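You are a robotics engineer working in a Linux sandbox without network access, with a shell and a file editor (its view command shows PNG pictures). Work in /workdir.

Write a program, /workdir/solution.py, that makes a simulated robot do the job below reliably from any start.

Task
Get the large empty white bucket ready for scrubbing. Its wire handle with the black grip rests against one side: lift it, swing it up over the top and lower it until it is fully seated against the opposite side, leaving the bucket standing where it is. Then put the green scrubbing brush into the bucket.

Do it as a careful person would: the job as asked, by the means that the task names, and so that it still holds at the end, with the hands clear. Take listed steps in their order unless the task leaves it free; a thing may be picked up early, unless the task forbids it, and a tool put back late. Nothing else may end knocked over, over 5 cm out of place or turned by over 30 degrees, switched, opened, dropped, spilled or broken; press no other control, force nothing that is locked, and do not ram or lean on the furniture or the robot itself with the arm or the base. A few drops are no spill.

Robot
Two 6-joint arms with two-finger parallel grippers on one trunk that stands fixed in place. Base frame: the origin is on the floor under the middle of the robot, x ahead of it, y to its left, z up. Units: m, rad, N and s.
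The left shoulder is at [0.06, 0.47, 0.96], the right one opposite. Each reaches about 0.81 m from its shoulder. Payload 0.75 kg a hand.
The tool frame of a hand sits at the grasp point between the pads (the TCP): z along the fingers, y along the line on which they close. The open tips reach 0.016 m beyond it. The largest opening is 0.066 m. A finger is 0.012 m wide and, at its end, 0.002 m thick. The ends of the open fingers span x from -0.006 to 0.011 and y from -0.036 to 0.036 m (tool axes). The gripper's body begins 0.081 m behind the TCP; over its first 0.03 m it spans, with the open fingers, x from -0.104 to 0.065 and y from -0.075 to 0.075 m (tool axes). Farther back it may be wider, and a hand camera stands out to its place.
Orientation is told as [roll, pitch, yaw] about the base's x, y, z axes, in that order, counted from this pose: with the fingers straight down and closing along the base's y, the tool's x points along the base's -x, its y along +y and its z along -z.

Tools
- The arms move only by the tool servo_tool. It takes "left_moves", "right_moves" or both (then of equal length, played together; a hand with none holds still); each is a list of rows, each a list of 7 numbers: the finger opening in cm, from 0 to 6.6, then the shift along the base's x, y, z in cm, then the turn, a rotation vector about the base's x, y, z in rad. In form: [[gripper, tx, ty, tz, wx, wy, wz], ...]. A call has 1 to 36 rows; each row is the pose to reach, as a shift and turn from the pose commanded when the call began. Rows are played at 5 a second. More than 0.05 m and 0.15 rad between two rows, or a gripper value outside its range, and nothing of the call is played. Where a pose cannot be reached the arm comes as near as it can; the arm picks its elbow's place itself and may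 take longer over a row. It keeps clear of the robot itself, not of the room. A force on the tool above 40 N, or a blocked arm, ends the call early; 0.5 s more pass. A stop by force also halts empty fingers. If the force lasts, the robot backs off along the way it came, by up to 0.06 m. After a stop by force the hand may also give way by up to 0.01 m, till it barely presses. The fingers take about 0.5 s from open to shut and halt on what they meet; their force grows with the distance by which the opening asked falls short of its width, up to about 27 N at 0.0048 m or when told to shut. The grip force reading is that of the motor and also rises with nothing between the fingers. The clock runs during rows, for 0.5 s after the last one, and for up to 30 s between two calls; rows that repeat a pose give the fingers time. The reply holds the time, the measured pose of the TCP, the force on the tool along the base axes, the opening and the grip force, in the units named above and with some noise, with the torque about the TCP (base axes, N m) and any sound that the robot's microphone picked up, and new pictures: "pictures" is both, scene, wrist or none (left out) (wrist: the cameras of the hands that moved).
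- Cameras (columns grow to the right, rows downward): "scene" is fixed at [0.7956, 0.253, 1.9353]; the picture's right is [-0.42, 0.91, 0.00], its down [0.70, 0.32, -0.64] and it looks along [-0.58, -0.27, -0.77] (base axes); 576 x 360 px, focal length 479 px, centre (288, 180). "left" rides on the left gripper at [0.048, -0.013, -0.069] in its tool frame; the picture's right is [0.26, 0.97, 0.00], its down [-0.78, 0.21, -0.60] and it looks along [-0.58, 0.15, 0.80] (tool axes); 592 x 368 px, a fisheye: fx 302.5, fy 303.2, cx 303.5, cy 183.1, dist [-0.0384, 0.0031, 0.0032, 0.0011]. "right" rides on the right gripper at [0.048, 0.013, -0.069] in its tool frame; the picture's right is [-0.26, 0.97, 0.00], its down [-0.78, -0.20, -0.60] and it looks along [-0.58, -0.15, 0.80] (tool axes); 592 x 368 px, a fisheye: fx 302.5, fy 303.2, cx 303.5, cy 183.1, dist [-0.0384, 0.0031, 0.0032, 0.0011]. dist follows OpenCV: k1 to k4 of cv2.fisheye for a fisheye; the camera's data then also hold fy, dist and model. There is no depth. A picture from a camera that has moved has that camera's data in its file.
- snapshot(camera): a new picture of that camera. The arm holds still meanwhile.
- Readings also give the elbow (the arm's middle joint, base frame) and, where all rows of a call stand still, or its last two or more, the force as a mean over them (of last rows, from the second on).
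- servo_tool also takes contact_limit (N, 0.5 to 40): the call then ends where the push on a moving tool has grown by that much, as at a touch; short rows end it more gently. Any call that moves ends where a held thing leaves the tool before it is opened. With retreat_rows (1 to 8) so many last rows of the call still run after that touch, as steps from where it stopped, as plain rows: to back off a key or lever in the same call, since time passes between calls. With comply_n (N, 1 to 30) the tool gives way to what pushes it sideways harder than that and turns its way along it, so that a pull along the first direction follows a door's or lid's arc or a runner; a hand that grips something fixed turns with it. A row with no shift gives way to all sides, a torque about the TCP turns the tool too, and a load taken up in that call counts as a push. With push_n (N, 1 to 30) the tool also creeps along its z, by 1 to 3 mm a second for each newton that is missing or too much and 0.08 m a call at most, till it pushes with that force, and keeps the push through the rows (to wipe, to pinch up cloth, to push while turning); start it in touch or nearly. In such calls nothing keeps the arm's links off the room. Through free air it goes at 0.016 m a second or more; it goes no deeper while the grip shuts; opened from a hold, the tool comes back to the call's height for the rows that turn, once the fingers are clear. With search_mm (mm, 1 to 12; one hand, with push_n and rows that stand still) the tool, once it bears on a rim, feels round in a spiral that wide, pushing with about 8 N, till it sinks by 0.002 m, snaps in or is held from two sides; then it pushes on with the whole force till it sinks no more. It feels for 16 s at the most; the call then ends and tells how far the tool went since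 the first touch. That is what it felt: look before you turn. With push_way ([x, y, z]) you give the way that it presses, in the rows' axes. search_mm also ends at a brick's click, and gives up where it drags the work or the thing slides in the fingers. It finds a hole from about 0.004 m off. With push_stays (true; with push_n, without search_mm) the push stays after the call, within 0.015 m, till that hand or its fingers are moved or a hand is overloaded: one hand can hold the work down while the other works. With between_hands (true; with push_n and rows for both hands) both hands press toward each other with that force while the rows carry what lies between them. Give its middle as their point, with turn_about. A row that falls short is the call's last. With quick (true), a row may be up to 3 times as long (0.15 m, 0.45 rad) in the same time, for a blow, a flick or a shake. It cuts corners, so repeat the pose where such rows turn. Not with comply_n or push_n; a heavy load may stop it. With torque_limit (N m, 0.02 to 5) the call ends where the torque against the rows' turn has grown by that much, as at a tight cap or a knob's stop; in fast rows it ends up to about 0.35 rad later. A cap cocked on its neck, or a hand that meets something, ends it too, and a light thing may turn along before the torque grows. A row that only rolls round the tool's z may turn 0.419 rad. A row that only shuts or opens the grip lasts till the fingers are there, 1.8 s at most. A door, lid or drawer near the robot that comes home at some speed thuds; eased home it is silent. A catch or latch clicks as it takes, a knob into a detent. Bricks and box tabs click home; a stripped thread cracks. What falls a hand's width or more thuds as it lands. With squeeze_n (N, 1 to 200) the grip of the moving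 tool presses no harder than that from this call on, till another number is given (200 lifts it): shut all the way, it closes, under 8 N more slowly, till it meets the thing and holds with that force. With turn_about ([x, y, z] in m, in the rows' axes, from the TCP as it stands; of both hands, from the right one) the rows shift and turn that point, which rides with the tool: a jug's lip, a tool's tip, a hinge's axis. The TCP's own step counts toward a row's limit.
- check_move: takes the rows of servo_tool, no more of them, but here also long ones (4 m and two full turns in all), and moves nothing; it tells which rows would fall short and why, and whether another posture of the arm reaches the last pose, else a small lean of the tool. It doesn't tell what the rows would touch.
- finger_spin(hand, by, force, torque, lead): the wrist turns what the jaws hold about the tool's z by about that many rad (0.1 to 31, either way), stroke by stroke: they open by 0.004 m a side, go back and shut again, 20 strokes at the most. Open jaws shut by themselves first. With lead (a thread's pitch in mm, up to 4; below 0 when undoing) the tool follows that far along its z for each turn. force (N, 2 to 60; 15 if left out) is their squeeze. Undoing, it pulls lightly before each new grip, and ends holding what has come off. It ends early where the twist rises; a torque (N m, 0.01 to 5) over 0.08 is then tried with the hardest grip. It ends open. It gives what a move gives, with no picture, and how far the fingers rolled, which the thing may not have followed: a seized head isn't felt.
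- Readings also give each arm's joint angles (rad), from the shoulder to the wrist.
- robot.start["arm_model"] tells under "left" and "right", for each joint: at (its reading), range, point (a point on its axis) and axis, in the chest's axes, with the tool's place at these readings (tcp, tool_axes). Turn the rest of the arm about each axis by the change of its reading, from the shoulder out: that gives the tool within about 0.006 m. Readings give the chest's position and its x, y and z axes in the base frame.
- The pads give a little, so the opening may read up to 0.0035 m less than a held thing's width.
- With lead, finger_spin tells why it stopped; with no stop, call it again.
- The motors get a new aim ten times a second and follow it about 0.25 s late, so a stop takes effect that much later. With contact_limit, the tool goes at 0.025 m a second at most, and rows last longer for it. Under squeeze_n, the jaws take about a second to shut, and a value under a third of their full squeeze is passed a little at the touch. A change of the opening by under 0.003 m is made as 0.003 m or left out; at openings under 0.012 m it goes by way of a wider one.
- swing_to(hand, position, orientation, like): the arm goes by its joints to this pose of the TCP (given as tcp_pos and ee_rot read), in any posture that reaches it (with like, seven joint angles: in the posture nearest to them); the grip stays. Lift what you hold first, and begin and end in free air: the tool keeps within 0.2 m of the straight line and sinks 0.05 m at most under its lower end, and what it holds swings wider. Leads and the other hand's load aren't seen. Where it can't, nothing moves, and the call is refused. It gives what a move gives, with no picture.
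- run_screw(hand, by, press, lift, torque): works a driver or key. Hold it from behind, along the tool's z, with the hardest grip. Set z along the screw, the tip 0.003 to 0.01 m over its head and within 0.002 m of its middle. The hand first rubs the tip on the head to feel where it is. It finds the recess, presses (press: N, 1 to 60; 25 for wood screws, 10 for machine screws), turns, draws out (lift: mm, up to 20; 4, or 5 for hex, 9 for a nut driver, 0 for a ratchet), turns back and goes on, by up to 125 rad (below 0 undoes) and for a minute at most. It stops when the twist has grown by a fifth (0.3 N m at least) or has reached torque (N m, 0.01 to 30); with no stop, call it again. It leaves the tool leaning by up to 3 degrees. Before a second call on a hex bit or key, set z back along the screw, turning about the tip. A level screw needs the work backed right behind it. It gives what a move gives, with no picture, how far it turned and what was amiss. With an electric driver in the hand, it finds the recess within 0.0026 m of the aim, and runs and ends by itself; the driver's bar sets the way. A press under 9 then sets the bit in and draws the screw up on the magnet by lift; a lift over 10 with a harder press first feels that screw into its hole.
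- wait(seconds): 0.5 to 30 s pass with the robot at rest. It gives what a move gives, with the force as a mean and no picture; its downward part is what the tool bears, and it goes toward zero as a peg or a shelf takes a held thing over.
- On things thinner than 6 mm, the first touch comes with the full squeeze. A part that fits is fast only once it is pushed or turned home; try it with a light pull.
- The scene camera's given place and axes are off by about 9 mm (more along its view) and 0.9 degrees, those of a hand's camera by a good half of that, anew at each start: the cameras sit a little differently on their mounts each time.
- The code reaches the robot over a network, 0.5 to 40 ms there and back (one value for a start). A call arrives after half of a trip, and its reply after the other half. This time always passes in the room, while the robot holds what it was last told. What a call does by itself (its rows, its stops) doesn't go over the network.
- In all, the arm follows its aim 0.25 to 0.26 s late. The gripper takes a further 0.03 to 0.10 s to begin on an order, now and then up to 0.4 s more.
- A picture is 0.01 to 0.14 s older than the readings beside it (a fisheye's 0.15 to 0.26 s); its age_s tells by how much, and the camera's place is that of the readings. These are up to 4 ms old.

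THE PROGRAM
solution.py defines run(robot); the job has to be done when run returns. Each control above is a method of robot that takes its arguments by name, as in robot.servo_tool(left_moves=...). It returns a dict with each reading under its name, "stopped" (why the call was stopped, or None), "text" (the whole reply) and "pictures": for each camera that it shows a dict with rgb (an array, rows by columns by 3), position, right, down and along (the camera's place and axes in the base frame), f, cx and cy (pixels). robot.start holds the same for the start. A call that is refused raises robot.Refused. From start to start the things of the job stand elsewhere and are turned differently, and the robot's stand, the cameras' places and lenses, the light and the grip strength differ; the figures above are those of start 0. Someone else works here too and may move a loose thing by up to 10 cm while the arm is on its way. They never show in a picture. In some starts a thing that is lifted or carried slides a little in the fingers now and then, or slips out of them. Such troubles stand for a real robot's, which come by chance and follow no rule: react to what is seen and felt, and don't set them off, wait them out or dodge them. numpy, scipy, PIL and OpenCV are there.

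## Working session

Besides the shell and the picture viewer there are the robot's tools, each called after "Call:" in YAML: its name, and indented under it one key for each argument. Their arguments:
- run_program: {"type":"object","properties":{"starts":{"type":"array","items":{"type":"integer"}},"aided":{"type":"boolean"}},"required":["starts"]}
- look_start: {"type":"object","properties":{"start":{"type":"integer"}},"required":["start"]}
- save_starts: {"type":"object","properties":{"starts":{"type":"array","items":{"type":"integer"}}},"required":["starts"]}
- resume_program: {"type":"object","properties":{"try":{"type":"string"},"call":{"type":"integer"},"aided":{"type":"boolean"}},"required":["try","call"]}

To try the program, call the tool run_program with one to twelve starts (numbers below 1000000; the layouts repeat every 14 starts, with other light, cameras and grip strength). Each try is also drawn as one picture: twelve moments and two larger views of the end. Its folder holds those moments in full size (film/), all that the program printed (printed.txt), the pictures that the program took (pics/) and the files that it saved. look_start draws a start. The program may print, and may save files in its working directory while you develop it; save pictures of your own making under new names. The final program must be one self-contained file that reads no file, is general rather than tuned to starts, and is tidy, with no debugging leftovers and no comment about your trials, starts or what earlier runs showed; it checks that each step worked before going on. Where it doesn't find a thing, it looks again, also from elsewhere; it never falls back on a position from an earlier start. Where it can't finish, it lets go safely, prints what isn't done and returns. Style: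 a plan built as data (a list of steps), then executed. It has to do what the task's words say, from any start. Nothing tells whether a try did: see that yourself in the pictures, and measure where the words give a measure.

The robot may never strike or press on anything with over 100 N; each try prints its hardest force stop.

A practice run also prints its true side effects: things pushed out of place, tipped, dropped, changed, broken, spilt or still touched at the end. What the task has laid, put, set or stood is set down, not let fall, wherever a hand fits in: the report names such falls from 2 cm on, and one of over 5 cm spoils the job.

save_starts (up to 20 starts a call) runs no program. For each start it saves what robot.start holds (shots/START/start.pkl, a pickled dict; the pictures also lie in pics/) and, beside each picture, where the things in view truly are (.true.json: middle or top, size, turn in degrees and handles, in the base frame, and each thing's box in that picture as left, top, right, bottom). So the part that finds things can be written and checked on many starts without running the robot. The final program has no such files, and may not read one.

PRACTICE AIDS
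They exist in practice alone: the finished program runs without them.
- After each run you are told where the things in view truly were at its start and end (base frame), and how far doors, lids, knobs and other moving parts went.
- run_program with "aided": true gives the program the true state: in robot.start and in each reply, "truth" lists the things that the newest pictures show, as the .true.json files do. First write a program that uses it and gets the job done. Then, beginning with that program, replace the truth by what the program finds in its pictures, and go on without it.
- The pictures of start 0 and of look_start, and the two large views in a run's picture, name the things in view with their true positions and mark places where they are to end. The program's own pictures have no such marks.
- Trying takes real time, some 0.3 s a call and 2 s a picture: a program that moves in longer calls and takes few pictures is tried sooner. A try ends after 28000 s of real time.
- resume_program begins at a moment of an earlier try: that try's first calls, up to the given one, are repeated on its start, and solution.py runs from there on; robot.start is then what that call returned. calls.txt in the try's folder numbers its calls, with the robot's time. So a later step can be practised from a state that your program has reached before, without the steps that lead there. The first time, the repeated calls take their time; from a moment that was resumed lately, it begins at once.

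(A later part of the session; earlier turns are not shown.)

```bash
cd /workdir; ls; ls src dev runs; wc -l src/*.py dev/*.py
```

```text
__pycache__
dev
pics
runs
shots
solution.py
src
start0
dev:
ba.pkl
ba.py
ba2.py
brushfit.py
c.png
cam0.py
crop.py
e1.py
e2.py
e3.py
e4.py
e5.py
e6.py
e7.py
edge0.py
fing.py
fit0.py
hdr.py
kin0.py
lib0.py
m_left_0.png
m_left_1.png
m_right_0.png
m_right_1.png
m_scene_0.png
m_scene_1.png
mk.sh
mont.py
sheet.py
sw0.py
t.py
util.py
wrap.py
zoom.py

runs:
002_start1
003_start0
004_start0
005_start13
008_start13
009_start13
010_start2
011_start2
012_start2
013_start2
014_start16
015_start3
016_start4
017_start0
017_start13
018_start0
018_start13

src:
a_kin.py
b_motion.py
c_vision.py
d_bucket.py
e_swing.py
g_job.py
  122 src/a_kin.py
  207 src/b_motion.py
  175 src/c_vision.py
  229 src/d_bucket.py
   64 src/e_swing.py
  158 src/g_job.py
   45 dev/ba.py
   39 dev/ba2.py
   49 dev/brushfit.py
   26 dev/cam0.py
   12 dev/crop.py
   13 dev/e1.py
   46 dev/e2.py
   27 dev/e3.py
   16 dev/e4.py
   45 dev/e5.py
   13 dev/e6.py
   10 dev/e7.py
   21 dev/edge0.py
   56 dev/fing.py
  108 dev/fit0.py
    6 dev/hdr.py
   13 dev/kin0.py
  101 dev/lib0.py
   17 dev/mont.py
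   13 dev/sheet.py
   39 dev/sw0.py
    6 dev/t.py
   28 dev/util.py
   34 dev/wrap.py
   15 dev/zoom.py
 1753 total
```

```bash
cd /workdir; cat src/a_kin.py src/b_motion.py
```

```text
import copy
import itertools
from dataclasses import dataclass

import cv2
import numpy as np
from scipy.spatial.transform import Rotation

# ----------------------------------------------------------------------------
# Geometry helpers
# ----------------------------------------------------------------------------
X, Y, Z = np.eye(3)


def unit(v):
    v = np.asarray(v, float)
    return v / (np.linalg.norm(v, axis=-1, keepdims=True) + 1e-12)


def norm(v):
    return np.linalg.norm(v, axis=-1)


def wrap(angle):
    return (angle + np.pi) % (2 * np.pi) - np.pi


def turn(axis, angle):
    """Rotation matrices about base axis 0, 1 or 2, for any array of angles."""
    angle = np.asarray(angle, float)
    i, j = (axis + 1) % 3, (axis + 2) % 3
    m = np.zeros(angle.shape + (3, 3))
    m[..., axis, axis] = 1
    m[..., i, i] = m[..., j, j] = np.cos(angle)
    m[..., j, i] = np.sin(angle)
    m[..., i, j] = -m[..., j, i]
    return m


def from_rotvec(w):
    return cv2.Rodrigues(np.array(w, float))[0]


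def to_rotvec(m):
    return Rotation.from_matrix(m).as_rotvec()


def frame(z, y):
    """Axes with the given z, and y as near to the given one as can be."""
    z = unit(z)
    y = unit(y - z * np.sum(z * y, -1, keepdims=True))
    y, z = np.broadcast_arrays(y, z)
    return np.stack([np.cross(y, z), y, z], -1)


def apply(axes, v):
    return np.einsum('...ij,...j->...i', axes, v)


# ----------------------------------------------------------------------------
# The arms: kinematics and shape
# ----------------------------------------------------------------------------
SHOULDER = {'left': np.array([0.06, 0.47, 0.96]), 'right': np.array([0.06, -0.47, 0.96])}
READING_SIGN = {'left': np.array([-1, 1, 1, -1, 1, -1]), 'right': np.ones(6)}
OTHER = {'left': 'right', 'right': 'left'}
UPPER_ARM, FOREARM, HAND, ELBOW_BEND = 0.30585, 0.3, 0.2, 0.19595
JOINT_LOW = np.array([-3.054, -1.815, 0.035, -3.054, -1.8326, -3.054])
JOINT_HIGH = np.array([3.054, 1.2217, 3.1067, 3.054, 2.199, 3.054])
FINGERS_DOWN = np.diag([-1.0, 1.0, -1.0])
FINGERTIP = np.array([0.0039, 0.0, 0.016])
OPEN = 0.066


def forward(hand, q):
    """TCP, tool axes, elbow and wrist for joint angles (..., 6)."""
    q = np.moveaxis(np.asarray(q, float), -1, 0)
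    base = turn(2, q[0])
    elbow = SHOULDER[hand] + (base @ turn(1, q[1] + ELBOW_BEND))[..., 2] * UPPER_ARM
    axes = base @ turn(1, q[1] + q[2])
    wrist = elbow + axes[..., 2] * FOREARM
    axes = axes @ turn(2, q[3]) @ turn(1, q[4]) @ turn(2, q[5])
    return wrist + axes[..., 2] * HAND, axes, elbow, wrist


def inverse(hand, tcp, axes, flip):
    """Joint angles for tool poses (flip: sign of the wrist's bend), and how far they are from any limit."""
    w = tcp - axes[..., 2] * HAND - SHOULDER[hand]
    d = np.clip(norm(w), 0.05, UPPER_ARM + FOREARM - 1e-5)
    q0 = np.arctan2(w[..., 1], w[..., 0])
    q1 = (np.arctan2(norm(w[..., :2]), w[..., 2]) - ELBOW_BEND
          - np.arccos((UPPER_ARM ** 2 + d ** 2 - FOREARM ** 2) / (2 * UPPER_ARM * d)))
    bend = np.pi - np.arccos((UPPER_ARM ** 2 + FOREARM ** 2 - d ** 2) / (2 * UPPER_ARM * FOREARM))
    m = np.swapaxes(turn(2, q0) @ turn(1, q1 + bend + ELBOW_BEND), -1, -2) @ axes
    q = np.stack([q0, q1, bend + ELBOW_BEND,
                  np.arctan2(flip * m[..., 1, 2], flip * m[..., 0, 2]),
                  flip * np.arccos(np.clip(m[..., 2, 2], -1, 1)),
                  np.arctan2(flip * m[..., 2, 1], -flip * m[..., 2, 0])], -1)
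    room = np.minimum(q - JOINT_LOW, JOINT_HIGH - q).min(-1)
    return q, np.minimum.reduce([room, bend - 0.2, abs(q[..., 4]) - 0.15, 3 * (norm(w[..., :2]) - 0.07)])


def hand_spheres(hand, gap):
    """Spheres (x, y, z, radius) in tool axes that cover the hand."""
    side = np.sign(SHOULDER[hand][1])
    body = [[0.002, y, -0.088, 0.024] for y in (-0.058, -0.03, 0, 0.03, 0.058)]
    body += [[0.054, -0.013 * side, -0.077, 0.016], [0.04, -0.013 * side, -0.1, 0.018],
             [-0.078, 0, -0.112, 0.03], [-0.04, 0, -0.112, 0.02],
             [0, 0, -0.12, 0.032], [0, 0, -0.16, 0.03], [0, 0, -0.2, 0.034]]
    for s in (-1, 1):
        body += [[0, s * (gap / 2 + 0.016), -0.05, 0.024], [0.002, s * (gap / 2 + 0.009), -0.015, 0.013],
                 [0.004, s * (gap / 2 + 0.003), 0.009, 0.007]]
    return np.array(body)


def arm_spheres(hand, q, tool):
    """Centres (..., n, 3) and radii (n) of the spheres that cover the arm and the given tool spheres."""
    tcp, axes, elbow, wrist = forward(hand, q)
    along = np.linspace(0, 1, 9)[:-1, None]
    fore = elbow[..., None, :] + (wrist - elbow)[..., None, :] * along
    upper = SHOULDER[hand] + (elbow - SHOULDER[hand])[..., None, :] * along[5::2]
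    held = tcp[..., None, :] + tool[:, :3] @ np.swapaxes(axes, -1, -2)
    return np.concatenate([upper, fore, held], -2), np.r_[0.05, 0.05, 0.045, 0.04, [0.031] * 6, tool[:, 3]]


# ----------------------------------------------------------------------------
# Obstacles and paths
# ----------------------------------------------------------------------------
TABLE = 0.86
BUCKET_HEIGHT, RIM_RADIUS, FOOT_RADIUS, WALL_SLOPE = 0.265, 0.140, 0.1043, 0.1174


def outside(*gaps):
    """Distance to a solid from the distances to each of its faces."""
    gaps = np.stack(np.broadcast_arrays(*gaps), -1)
    return norm(np.maximum(gaps, 0)) + np.minimum(gaps.max(-1), 0)


def room_distance(p):
    """Distance to the bench, the things along its back, and the robot's pole and pedestals."""
    x, y, z = np.moveaxis(p, -1, 0)
    return np.minimum.reduce([
        z - TABLE,
        outside(0.62 - x, 0.02 - y, z - 1.0),
        outside(0.52 - x, 0.5 - y, z - 1.08),
        np.hypot(x + 0.1, y) - 0.05,
        outside(np.hypot(x - 0.06, abs(y) - 0.47) - 0.07, z - 0.97)])


def bucket_distance(p, centre, hollow=False):
    """Distance to the bucket: to its wall alone, or to a solid that also holds its lowered handle."""
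    r, z = norm(p[..., :2] - centre), p[..., 2] - TABLE
    wall = FOOT_RADIUS + np.clip(z, 0, BUCKET_HEIGHT) * (RIM_RADIUS - FOOT_RADIUS) / BUCKET_HEIGHT
    if hollow:
        return outside(abs(r - wall + 0.003) - 0.003, z - BUCKET_HEIGHT)
    return outside(r - wall - 0.015, z - BUCKET_HEIGHT)


def sphere_distance(p, centres, radii):
    return (norm(p[..., None, :] - centres) - radii).min(-1)


def joint_line(a, b, step):
    n = max(1, int(np.ceil(abs(b - a).max() / step)))
    return a + (b - a) * np.linspace(0, 1, n + 1)[:, None]


def plan_path(start, goal, clearance, margin=0.03):
    """Corner points of a joint path that keeps the margin, as far as its two ends allow; None if there is none."""
    rng = np.random.default_rng(0)
    ends = np.array([start, goal])
    at_ends = clearance(ends)

    def free(a, b):
        line = joint_line(a, b, 0.04)
        needed = np.minimum((at_ends - 0.004 + 0.06 * norm(line[:, None] - ends)).min(1), margin)
        flips = line[1:][line[1:, 4] * line[:-1, 4] <= 0]
        bent = forward('left', line)[3] - SHOULDER['left']
        return ((clearance(line) >= needed).all() and (norm(bent[:, :2]) > 0.05).all()
                and (len(flips) == 0 or clearance(flips).min() > 2 * margin))

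    if free(start, goal):
        return [start, goal]
    best, shortest = None, np.inf
    for spread in np.repeat([0.25, 0.4, 0.6, 0.9], 150):
        corners = [start, goal] if rng.random() < 0.6 else [start + (goal - start) * rng.random()]
        corners = [q + rng.normal(size=6) * spread * [0.7, 0.7, 0.7, 1, 1, 1] - [0, spread * 0.5, 0, 0, 0, 0]
                   for q in corners]
        path = [start] + [np.clip(q, JOINT_LOW + [0.1, 0.1, 0.5, 0.1, 0.1, 0.1], JOINT_HIGH - 0.1)
                          for q in corners] + [goal]
        length = sum(norm(b - a) for a, b in zip(path, path[1:]))
        if length < shortest and min(abs(q[4]) for q in path[1:-1]) > 0.3 and all(map(free, path, path[1:])):
            best, shortest = path, length
        if best is not None and rng.random() < 0.01:
            break
    return best


# ----------------------------------------------------------------------------
# Driving an arm
# ----------------------------------------------------------------------------
class Trouble(Exception):
    """A step did not go as it should."""


class Arm:
    """Drives one arm by its joints, making up for the errors of their readings and for the way they trail."""

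    def __init__(self, robot, hand):
        self.robot, self.hand = robot, hand
        self.reading = robot.start
        self.error = np.zeros(6)
        self.learnt_lag = np.zeros((2, 6))
        self.home = self.aim = self.read_q
        self.gap = OPEN
        self.load = np.zeros((0, 4))

    @property
    def read_q(self):
        return np.array(self.reading[self.hand + '_joint angles'])[[0, 1, 3, 4, 5, 6]] * READING_SIGN[self.hand]

    @property
    def q(self):
        return self.read_q + self.error

    @property
    def pose(self):
        return forward(self.hand, self.q)[:2]

    @property
    def opening(self):
        return self.reading[self.hand + '_finger_gap']

    def spheres(self, q=None):
        tool = np.vstack([hand_spheres(self.hand, self.opening), self.load])
        return arm_spheres(self.hand, self.q if q is None else q, tool)

    def lag(self, q):
        """How far each joint rests from its command after turning up (row 0) or down (row 1)."""
        tcp, _, elbow, wrist = forward(self.hand, q)
        lever = ((tcp + elbow + wrist) / 3 - SHOULDER[self.hand]) @ [np.cos(q[0]), np.sin(q[0]), 0]
        return self.learnt_lag + np.array([[-0.002, -0.0075 + 0.035 * lever, -0.001, -0.003, -0.002, -0.002],
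                                           [0.004, 0.0105 + 0.09 * lever, 0.012, 0.002, 0.007, 0.004]])

    def _play(self, aims, gaps, **options):
        """Plays joint aims as rows of servo_tool; False if the arm was stopped."""
        while len(aims):
            tcp, axes = forward(self.hand, np.vstack([self.aim, aims[:36]]))[:2]
            turns = to_rotvec(axes[1:] @ axes[0].T)
            n = int(np.argmax(np.r_[norm(turns) > 2.5, True]))
            rows = np.c_[np.clip(gaps[:n] * 100, 0, 6.6), (tcp[1:n + 1] - tcp[0]) * 100, turns[:n]]
            self.reading = self.robot.servo_tool(**{self.hand + '_moves': rows.tolist()}, **options)
            self.aim, self.gap, aims, gaps = aims[n - 1], gaps[n - 1], aims[n:], gaps[n:]
            if self.reading['stopped'] or 'out of reach' in self.reading['text']:
                self.aim = self.read_q
                return False
        return True

    def follow(self, path, step=0.01, gaps=None, **options):
        """Follows postures (and finger openings) by about a step (m) each row; False if it was stopped."""
        gaps = np.full(len(path), self.gap) if gaps is None else gaps
        corners = np.vstack([np.r_[self.read_q, self.gap], np.c_[path - self.error, gaps]])
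        fine = np.vstack([corners[:1]] + [joint_line(a, b, 0.003)[1:] for a, b in zip(corners, corners[1:])])
        tcp, axes = forward(self.hand, fine[:, :6])[:2]
        turns = norm(to_rotvec(axes[1:] @ np.swapaxes(axes[:-1], 1, 2)))
        way = np.cumsum(np.maximum(norm(np.diff(tcp, axis=0)) / step, turns / min(6 * step, 0.1)))
        rows = fine[np.r_[1 + np.searchsorted(way, np.linspace(0, way[-1], int(way[-1]) + 2)[1:-1]), -1]]
        aims, at, aim, moved = [], self.read_q, np.r_[self.aim, self.gap], np.zeros(6)
        for row in rows:
            q, lag = row[:6], self.lag(row[:6])
            due = abs(q - at) > 0.0015
            moved = np.where(due, np.where((q - at) * moved > 0, moved, 0) + q - at, moved)
            new = np.r_[np.where(due, q - np.where(q > at, lag[0], lag[1]), aim[:6]), row[6]]
            tcp, axes = forward(self.hand, [aim[:6], new[:6]])[:2]
            parts = int(max(norm(tcp[1] - tcp[0]) / 0.04, norm(to_rotvec(axes[1] @ axes[0].T)) / 0.13)) + 1
            aims.extend(np.linspace(aim, new, parts + 1)[1:])
            at, aim = np.where(due, q, at), new
        aims = np.array(aims)
        if not self._play(aims[:, :6], aims[:, 6], **options):
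            return False
        left_over = np.clip(self.read_q - rows[-1, :6], -0.008, 0.008)
        self.learnt_lag += 0.3 * left_over * np.array([moved > 0.003, moved < -0.003])
        return True

    def swing(self, q):
        """One short hop with swing_to, which also fixes the commanded pose; False if it was stopped."""
        q = q - self.error
        tcp, axes = forward(self.hand, q)[:2]
        self.reading = self.robot.swing_to(
            hand=self.hand, position=tcp.tolist(),
            orientation=Rotation.from_matrix(axes @ FINGERS_DOWN).as_euler('xyz').tolist(),
            like=np.insert(q * READING_SIGN[self.hand], 2, 0).tolist())
        self.aim = self.read_q if self.reading['stopped'] else q
        return not self.reading['stopped']

    def travel(self, goal, clearance, step=0.03):
        """Goes to a posture through free air; where the wrist is nearly straight, it swings."""
        corners = plan_path(self.q, goal, clearance)
        if corners is None:
            raise Trouble(f'the {self.hand} arm finds no free way')
        path = np.vstack([joint_line(a, b, 0.02)[1:] for a, b in zip(corners, corners[1:])])
        straight = abs(path[:, 4] - self.error[4]) < 0.1
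        for part in np.split(np.arange(len(path)), np.flatnonzero(np.diff(straight)) + 1):
            if straight[part[0]]:
                done = self.swing(path[min(part[-1] + 1, len(path) - 1)])
            else:
                done = self.follow(path[part], step)
            if not done or abs(self.q - path[part[-1]]).max() > 0.2:
                raise Trouble(f'the {self.hand} arm was stopped on its way')

    def trace(self, tcp, axes, step=0.01, gaps=None, **options):
        """Follows tool poses that lie close together, with the wrist bent as it is now."""
        path, room = inverse(self.hand, tcp, axes, np.sign(self.q[4]))
        if room.min() < -0.05 or abs(np.diff(np.vstack([self.q, path]), axis=0)).max() > 0.6:
            raise Trouble(f'a pose is beyond the {self.hand} arm')
        if not self.follow(path, step, gaps, **options):
            raise Trouble(f'the {self.hand} arm was stopped')

    def move(self, tcp, axes, step=0.01, within=None):
        """Goes straight to a tool pose; with a tolerance, it corrects what is left a few times."""
        for _ in range(3):
            here, now = self.pose
            part = np.linspace(0, 1, 11)[1:, None]
            between = Rotation.from_rotvec(part * to_rotvec(axes @ now.T)).as_matrix() @ now
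            self.trace(here + (tcp - here) * part, between, step)
            if within is None or norm(self.pose[0] - tcp) < within:
                break

    def grip(self, gap, **options):
        self._play(np.array([self.aim] * 3), np.full(3, gap), **options)
```

```bash
cd /workdir; cat src/c_vision.py src/d_bucket.py
```

```text
# ----------------------------------------------------------------------------
# Cameras and the fitting of outlines
# ----------------------------------------------------------------------------
class Lens:
    """Maps between camera axes and pixels, for a pinhole or a fisheye."""

    def __init__(self, picture):
        self.focal = np.array([picture['f'], picture.get('fy', picture['f'])])
        self.centre = np.array([picture['cx'], picture['cy']])
        self.dist = picture['dist'] if picture.get('model') == 'fisheye' else None

    def _warp(self, angle):
        return angle * np.polyval([*self.dist[::-1], 1], angle * angle)

    def pixels(self, p):
        if self.dist is None:
            return p[..., :2] / np.maximum(p[..., 2:], 1e-6) * self.focal + self.centre
        r = norm(p[..., :2]) + 1e-12
        return p[..., :2] * (self._warp(np.arctan2(r, p[..., 2])) / r)[..., None] * self.focal + self.centre

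    def rays(self, pixels):
        m = (pixels - self.centre) / self.focal
        r = norm(m)[..., None]
        angle = np.arctan(r) if self.dist is None else r.copy()
        for _ in range(0 if self.dist is None else 8):
            angle -= self._warp(angle) - r
        return np.concatenate([unit(m) * np.sin(angle), np.cos(angle)], -1)


def sample(image, pixels):
    flat = pixels.reshape(-1, 2).astype(np.float32)
    grid = np.vstack([flat, np.zeros((-len(flat) % 1024, 2), np.float32)]).reshape(-1, 1024, 2)
    values = cv2.remap(image, grid, None, cv2.INTER_LINEAR, borderMode=cv2.BORDER_REPLICATE)
    return values.reshape(-1, *image.shape[2:])[:len(flat)].reshape(pixels.shape[:-1] + image.shape[2:])


def even_tones(rgb):
    """Smoothed picture in which an edge in the shade counts about as much as one in the light."""
    return cv2.GaussianBlur(np.sqrt(rgb.astype(np.float32) + 8) / 5, (0, 0), 0.7)


def edges_across(image, pixels, normals, reach, polarity):
    """Offsets and strengths of the best edges along each normal (polarity 1: brighter ahead, 0: either way)."""
    s = np.arange(-reach - 1, reach + 1.01, 0.5)
    line = pixels[:, None] + s[:, None] * normals[:, None]
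    sideways = (normals[:, ::-1] * [-1, 1])[:, None]
    values = sum(sample(image, line + k * sideways) for k in (-2, -0.7, 0.7, 2)) / 4
    step = values[:, 2:] - values[:, :-2]
    step = np.where(polarity[:, None] * step.mean(-1) < 0, 0, np.sqrt((step * step).mean(-1)))
    a, b, c = step[:, :-2], step[:, 1:-1], step[:, 2:]
    peaks = np.where((b >= a) & (b > c), b, 0)
    offsets = s[2:-2] + 0.5 * np.clip(0.5 * (a - c) / np.minimum(a - 2 * b + c, -1e-9), -1, 1)
    best = np.argsort(-peaks, 1)[:, :7]
    peaks = np.take_along_axis(peaks, best, 1)
    return np.take_along_axis(offsets, best, 1), np.clip((peaks - 0.006) / (peaks + 0.025), 0, 1)


@dataclass
class Fit:
    x: np.ndarray
    information: np.ndarray
    quality: float = 0.0
    support: float = -np.inf


def align(image, blind, outline, project, mean, information, reaches, start=None):
    """Finds the parameters that lay an outline on a picture's edges, given a Gaussian prior.

    outline(x) gives points, the steps between them, polarities and weights; project(x, points) gives pixels.
    """
    rng = np.random.default_rng(0)
    x, size = np.array(mean if start is None else start), len(mean)
    for reach in reaches:
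        points, tangents, polarity, weight = outline(x)
        pixels = project(x, points)
        seen = (sample(blind, pixels) < 0.5) & (weight > 0)
        if seen.sum() < 12:
            return Fit(mean, information)
        points, tangents, polarity, weight, pixels = (v[seen] for v in (points, tangents, polarity, weight, pixels))
        along = (project(x, points + tangents * 0.01) - pixels) * 100
        normals, weight = unit(along)[:, ::-1] * [1, -1], weight * np.minimum(norm(along) / 4, 1.5)
        offsets, strength = edges_across(image, pixels, normals, reach, polarity)
        strength *= sample(blind, pixels[:, None] + offsets[..., None] * normals[:, None]) < 0.5
        slope = np.stack([((project(x + e * 1e-5, points) - pixels) * normals).sum(1) * 1e5 for e in np.eye(size)], 1)
        pull = information @ (mean - x)

        def judge(steps, sigma):
            match = strength * np.exp(-0.5 * (((steps @ slope.T)[..., None] - offsets) / sigma) ** 2)
            away = x + steps - mean
            return match.max(-1) @ weight - 0.5 * ((away @ information) * away).sum(1), match

        sigma, steps = max(0.8, reach / 14), np.zeros((1, size))
        if reach > 3:
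            chance = weight * strength.max(1) + 1e-9
            i = rng.choice(len(points), (25 * reach, 6), p=chance / chance.sum())
            chosen = offsets[i, (strength[i] ** 2 * rng.random(strength[i].shape)).argmax(-1)]
            a = slope[i] / 2
            guesses = np.linalg.solve(np.swapaxes(a, 1, 2) @ a + information,
                                      ((a * chosen[..., None] / 2).sum(1) + pull)[..., None])[..., 0]
            steps = np.vstack([steps, guesses[np.argsort(-judge(guesses, 2 * sigma)[0])[:24]]])
        for s in sigma * np.array([2.5, 2, 1.5, 1.2, 1, 1, 1]):
            match = judge(steps, s)[1]
            w = match.max(-1) * weight / s ** 2
            hessian = (slope.T * w[:, None]) @ slope + information
            target = offsets[np.arange(len(points)), match.argmax(-1)]
            steps = np.linalg.solve(hessian, ((w * target) @ slope + pull)[..., None])[..., 0]
        score, match = judge(steps, sigma)
        best = score.argmax()
        x = x + steps[best]
    return Fit(x, hessian[best], match[best].max(-1) @ weight / weight.sum(), score[best] - 0.3 * weight.sum())


# ----------------------------------------------------------------------------
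# The hand cameras, placed by the fingertips that they see
# ----------------------------------------------------------------------------
def finger_edges(side, gap):
    """Front and rear corner of a fingertip, and the directions of the edges that run back from them."""
    return (np.array([0.0088, side * (gap / 2 + 0.0022), 0.016]), np.array([-0.001, side * gap / 2, 0.016]),
            np.array([0.207, side * 0.418, -1]), np.array([-0.36, side * 0.1, -1]))


def finger_outline(gap):
    points, tangents = [], []
    for side in (-1, 1):
        front, rear, front_way, rear_way = finger_edges(side, gap)
        points += [front + np.linspace(0.002, 0.022, 12)[:, None] * front_way,
                   rear + np.linspace(0.002, 0.008, 8)[:, None] * X,
                   rear + np.linspace(0.003, 0.035, 12)[:, None] * rear_way]
        tangents += [np.tile(side * front_way, (12, 1)), np.tile(side * X, (8, 1)), np.tile(-side * rear_way, (12, 1))]
    return np.vstack(points), 0.0013 * np.vstack(tangents), np.ones(64), np.ones(64)


def nominal_mount(hand):
    side = np.sign(SHOULDER[hand][1])
    axes = frame([-0.577, 0.153 * side, 0.802], np.cross([-0.577, 0.153 * side, 0.802], [0.256 * side, 0.967, 0]))
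    return np.array([0.048, -0.013 * side, -0.069]), axes


def shifted(pose, change):
    return pose[0] + change[:3], from_rotvec(change[3:]) @ pose[1]


def find_mount(hand, picture, gap):
    """Position and axes of a hand's camera in the tool frame."""
    lens, mount = Lens(picture), nominal_mount(hand)
    information = np.diag([0, 0, 0, 1, 1, 1]) / 0.005 ** 2
    information[:3, :3] = mount[1] @ np.diag(np.array([0.0032, 0.0032, 0.008]) ** -2) @ mount[1].T

    def project(x, points):
        position, axes = shifted(mount, x)
        return lens.pixels((points - position) @ axes)

    fit = align(even_tones(picture['rgb']), np.zeros(picture['rgb'].shape[:2], np.float32),
                lambda x: finger_outline(gap), project, np.zeros(6), information, (36, 16, 6, 3))
    return shifted(mount, fit.x), fit.quality


def blind_spots(lens, shape, mount=None, gap=None):
    """1 at the picture's border and, for a hand's camera, where the fingers are in the way."""
    blind = np.zeros(shape, np.uint8)
    if mount is not None:
        back = np.linspace(0, 0.075, 10)[:, None]
        for side in (-1, 1):
            front, rear, front_way, rear_way = finger_edges(side, gap)
            edge = np.vstack([front + back[::-1] * front_way, rear + back * rear_way])
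            edge = lens.pixels((edge - mount[0]) @ mount[1])
            far = shape[1] / 2 + side * 600
            corners = np.vstack([edge, [[edge[-1, 0], 600], [far, 600], [far, edge[0, 1]]]])
            cv2.fillPoly(blind, [corners.round().astype(np.int32)], 1)
        blind[norm(np.indices(shape)[::-1].transpose(1, 2, 0) - lens.centre) > 300] = 1
        blind = cv2.dilate(blind, np.ones((9, 9), np.uint8))
    blind[:2] = blind[-2:] = blind[:, :2] = blind[:, -2:] = 1
    return blind.astype(np.float32)


# ----------------------------------------------------------------------------
# The bucket, in its own frame: origin under its middle, x toward the side
# where the grip rests at first (the spout is opposite), y along the hinge
# ----------------------------------------------------------------------------
HINGE_HEIGHT, WIRE_RADIUS, WIRE_THICKNESS = 0.245, 0.1466, 0.0018
GRIP_RADIUS, GRIP_HALF_LENGTH, GRIP_THICKNESS, GRIP_END = 0.146, 0.042, 0.0103, 0.0086
BEAD_RADIUS, BEAD_HEIGHT, BEAD_SIZE = 0.1375, 0.2618, np.array([0.0027, 0.0027, 0.0035])
LIP_RADIUS, LIP_HEIGHT = 0.139, 0.2534
SPOUT_DEPTH, SPOUT_WIDTH = 0.0102, 0.4425
RESTING, SEATED = -0.052, np.pi + 0.052


def handle_axes(angle):
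    """Directions from the hinge to the grip, and in which the grip moves as the handle's angle grows."""
    c, s = np.cos(angle), np.sin(angle)
    return np.stack([c, 0 * c, s], -1), np.stack([-s, 0 * c, c], -1)


def in_sight(points, eye, inset):
    """Whether the line from each point to the eye misses the bucket's body, taken as a solid."""
    way = eye - points
    steps = np.minimum(np.geomspace(0.004, 0.32, 28), norm(way)[:, None])
    p = points[:, None] + unit(way)[:, None] * steps[..., None]
    z = p[..., 2]
    radius = np.where(z > LIP_HEIGHT, RIM_RADIUS, FOOT_RADIUS + WALL_SLOPE * z)
    return ~((norm(p[..., :2]) < radius - inset) & (z > 0) & (z < BUCKET_HEIGHT - inset)).any(1)


def wall_sides(eye):
    """Outward directions (..., 2, 3) at which the wall turns away from an eye, and whether it does at all."""
    spread = np.arccos(np.clip((FOOT_RADIUS + WALL_SLOPE * eye[..., 2]) / norm(eye[..., :2]), -1, 1))
    azimuth = np.arctan2(eye[..., 1], eye[..., 0])[..., None] + spread[..., None] * [-1, 1]
    return turn(2, azimuth)[..., 0], spread > 0.2


def body_outline(eye):
    """Parts of the body's outline as seen from an eye: points, steps to the next point, and weights."""
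    def spout(a):
        return SPOUT_DEPTH * np.clip(1 - abs(wrap(a - np.pi)) / SPOUT_WIDTH, 0, 1) ** 1.22

    azimuth, pitch = np.linspace(-np.pi, np.pi, 120, endpoint=False, retstep=True)
    out = turn(2, azimuth)[..., 0]
    around = np.cross(Z, out) * pitch * BEAD_RADIUS
    along = around + out * (spout(azimuth + pitch / 2) - spout(azimuth - pitch / 2))[:, None]
    bead = out * (BEAD_RADIUS + spout(azimuth))[:, None] + BEAD_HEIGHT * Z
    skin = BEAD_SIZE * unit(BEAD_SIZE * np.cross(along, eye - bead))
    lip = out * (LIP_RADIUS + spout(azimuth))[:, None] + LIP_HEIGHT * Z
    foot = out[::2] * FOOT_RADIUS + 0.002 * Z
    near = out @ eye > RIM_RADIUS
    steep = eye[2] - BEAD_HEIGHT > 2 * (out @ eye - RIM_RADIUS)
    parts = [(bead - skin, along, 1.0 * near),
             (bead + skin, along, np.where(near, 0.7 * steep, in_sight(bead + skin, eye, 0.003))),
             (lip, along, 0.7 * (near & ~steep)),
             (foot, 1.5 * around[::2], 0.7 * in_sight(foot, eye, 0.001))]
    sides, seen = wall_sides(eye)
    for side in sides:
        way = side * WALL_SLOPE + Z
        parts.append((side * FOOT_RADIUS + np.arange(0.015, 0.225, 0.01)[:, None] * way, 0.01 * way, 1.0 * seen))
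    return parts


def handle_outline(eye):
    """Parts of the outline of the handle at angle 0, about its hinge."""
    middle = X * GRIP_RADIUS
    across = unit(np.cross(eye - middle, Y))
    toward = np.cross(Y, across)
    along, arc = np.linspace(-0.9, 0.9, 14)[:, None], np.linspace(-1.2, 1.2, 8)[:, None]
    parts = []
    for side in (-1, 1):
        thickness = GRIP_THICKNESS + (GRIP_END - GRIP_THICKNESS) * along ** 2
        parts.append((middle + along * GRIP_HALF_LENGTH * Y + side * thickness * across, 0.006 * Y, 1.5))
        end = middle + side * GRIP_HALF_LENGTH * Y
        bulge = -toward * np.sign((eye - end) @ Y * side) * np.sign((eye - end) @ toward)
        parts.append((end + GRIP_END * (np.sin(arc) * across + np.cos(arc) * bulge),
                      0.003 * (np.cos(arc) * across - np.sin(arc) * bulge), 2.0))
        wire = turn(2, side * np.linspace(0.36, 1.4, 24))[..., 0] * WIRE_RADIUS
        way = np.cross(Z, unit(wire)) * 0.0066
        parts += [(wire + k * WIRE_THICKNESS * unit(np.cross(way, eye - wire)), way, 0.6) for k in (-1, 1)]
    return parts


def bucket_outline(eye, angle, handle_weight=1.0):
    """Outline for align; a fourth coordinate of 1 marks points that are given about the handle's hinge."""
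    raised = turn(1, -angle)
    parts = [(p, t, w, 0) for p, t, w in body_outline(eye)]
    parts += [(p, t, w * handle_weight * in_sight(p @ raised.T + HINGE_HEIGHT * Z, eye, 0), 1)
              for p, t, w in handle_outline((eye - HINGE_HEIGHT * Z) @ raised)]
    points = np.vstack([np.c_[p, np.full(len(p), mark)] for p, _, _, mark in parts])
    steps = np.vstack([np.c_[t + 0 * p, np.zeros(len(p))] for p, t, _, _ in parts])
    return points, steps, np.zeros(len(points)), np.concatenate([w + 0 * p[:, 0] for p, _, w, _ in parts])


def posed(points, angle):
    """Points of bucket_outline in the bucket's frame."""
    return np.where(points[:, 3:] > 0, points[:, :3] @ turn(1, angle) + HINGE_HEIGHT * Z, points[:, :3])


def bucket_candidates(view, errors, count=6):
    """Places on the bench, best first, at which a bucket's rim and sides would lie on the picture's edges."""
    grid = np.stack(np.meshgrid(np.arange(0.22, 0.72, 0.006), np.arange(-0.4, 0.4, 0.006), TABLE), -1).reshape(-1, 3)
    out = turn(2, np.linspace(0, 2 * np.pi, 40, endpoint=False))[..., 0]
    sides = np.repeat(wall_sides(view.pose(errors)[0] - grid)[0], 7, axis=1)
    ways = sides * WALL_SLOPE + Z
    points = grid[:, None] + np.hstack([out * RIM_RADIUS + BEAD_HEIGHT * Z + 0 * grid[:, None],
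                                        sides * FOOT_RADIUS + ways * np.tile(np.linspace(0.03, 0.2, 7), 2)[:, None]])
    pixels = view.pixels(errors, points)
    along = unit(view.pixels(errors, points + 1e-3 * np.hstack([np.cross(Z, out) + 0 * grid[:, None], ways])) - pixels)
    blur = max(1.5, 0.005 * view.lens.focal[0] / norm(view.pose(errors)[0] - [0.45, 0, 1.1]))
    smooth = cv2.GaussianBlur(view.tones.mean(2), (0, 0), blur)
    slope = sample(np.dstack(np.gradient(smooth)[::-1]) * (1 - view.blind[..., None]) * blur, pixels)
    across = abs(slope[..., 0] * along[..., 1] - slope[..., 1] * along[..., 0])
    score = (across / (norm(slope) + 1e-9)) ** 6 * across / (across + 0.03)
    score = score.sum(1)
    found = []
    for _ in range(count):
        found.append(grid[score.argmax(), :2])
        score[norm(grid[:, :2] - found[-1]) < 0.025] = 0
    return found


# ----------------------------------------------------------------------------
# What is known: one Gaussian over the errors of the joints and the scene
# camera, the bucket's place and turn, and the handle's angle
# ----------------------------------------------------------------------------
ERRORS = {'left': np.arange(0, 6), 'right': np.arange(6, 12), 'scene': np.arange(12, 18)}
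PLACE, HEADING, HANDLE = np.arange(18, 20), 20, 21
JOINT_ERROR = np.array([0.016, 0.02, 0.02, 0.04, 0.035, 0.035])


class View:
    """A picture, and its camera's pose as a function of that camera's errors."""

    def __init__(self, picture, arm=None, mount=None):
        self.rgb, self.lens = picture['rgb'], Lens(picture)
        self.name = arm.hand if arm else 'scene'
        self.q, self.mount = arm and arm.read_q, mount
        self.given = np.array(picture['position']), frame(picture['along'], picture['down'])
        self.tones = even_tones(self.rgb)
        self.blind = blind_spots(self.lens, self.rgb.shape[:2], mount, arm and arm.opening)

    def pose(self, errors):
        if self.name == 'scene':
            return shifted(self.given, errors)
        tcp, axes = forward(self.name, self.q + errors)[:2]
        return tcp + axes @ self.mount[0], axes @ self.mount[1]

    def pixels(self, errors, points):
        position, axes = self.pose(errors)
        return self.lens.pixels((points - position) @ axes)


class Belief:
    def __init__(self):
        self.mean = np.zeros(22)
        self.mean[HANDLE] = RESTING
        self.cov = np.diag(np.r_[JOINT_ERROR, JOINT_ERROR, [0.007] * 3, [0.01] * 3, 0.03, 0.03, 0.2, 0.005] ** 2)
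        self.last_q = {}
        self.quality, self.support = 0.0, -np.inf

    @property
    def centre(self):
        return self.mean[PLACE]

    def to_world(self, points, axes=np.eye(3)):
        """Carries points and axes from the bucket's frame to the base frame."""
        heading = turn(2, self.mean[HEADING])
        return points @ heading.T + np.r_[self.centre, TABLE], heading @ axes

    def loosen(self, index, sigma):
        self.cov[index, index] += np.square(sigma)

    def supposing(self, index, mean, sigma):
        """A copy in which some values are set anew."""
        new = copy.deepcopy(self)
        new.mean[index] = mean
        new.cov[index] = new.cov[:, index] = 0
        new.loosen(index, sigma)
        return new

    def note(self, view):
        """Lets the joints' errors drift with the way that the arm has come since its last picture."""
        if view.name != 'scene':
            way = norm(view.q - self.last_q.get(view.name, view.q))
            self.last_q[view.name] = view.q
            self.loosen(ERRORS[view.name], JOINT_ERROR * min(0.05 + 0.2 * way, 0.35))

    def seeing(self, view, reaches=(24, 12, 6, 3), handle_weight=1.0, start=None):
        """A copy that has taken in the bucket's outline in a picture."""
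        index = np.r_[ERRORS[view.name], PLACE, HEADING, HANDLE]

        def outline(x):
            eye = (view.pose(x[:6])[0] - [x[6], x[7], TABLE]) @ turn(2, x[8])
            return bucket_outline(eye, x[9], handle_weight)

        def project(x, points):
            return view.pixels(x[:6], posed(points, x[9]) @ turn(2, x[8]).T + [x[6], x[7], TABLE])

        before = self.cov[np.ix_(index, index)]
        prior = np.linalg.inv(before)
        fit = align(view.tones, view.blind, outline, project, self.mean[index], prior, reaches,
                    (start or self).mean[index])
        gain = self.cov[:, index] @ prior
        new = copy.deepcopy(self)
        new.mean += gain @ (fit.x - self.mean[index])
        new.cov += gain @ (np.linalg.inv(prior + (fit.information - prior) / 6) - before) @ gain.T
        new.quality, new.support = fit.quality, fit.support
        return new


def best(beliefs):
    return max(beliefs, key=lambda belief: belief.support)


def locate_bucket(belief, view):
    """Searches a picture for the bucket's body anywhere on the bench."""
    return best(belief.supposing(PLACE, place, 0.02).seeing(view, (12, 6, 3), handle_weight=0)
                for place in bucket_candidates(view, belief.mean[ERRORS[view.name]]))


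def orient_bucket(belief, view, centred):
    """Tries the handle all round a body that has been found; gives the best belief and its lead over the rest."""
    tries = [centred.supposing(HEADING, heading, 0.15).seeing(view, (10, 4))
             for heading in np.arange(0, 2 * np.pi, 0.2)]
    heading = best(tries).mean[HEADING]
    rival = best(t for t in tries if abs(wrap(t.mean[HEADING] - heading)) > 0.25)
    fresh = belief.supposing(PLACE, centred.centre, 0.02).supposing(HEADING, heading, 0.05)
    return fresh.seeing(view, (6, 3), start=best(tries)), best(tries).support - rival.support
```

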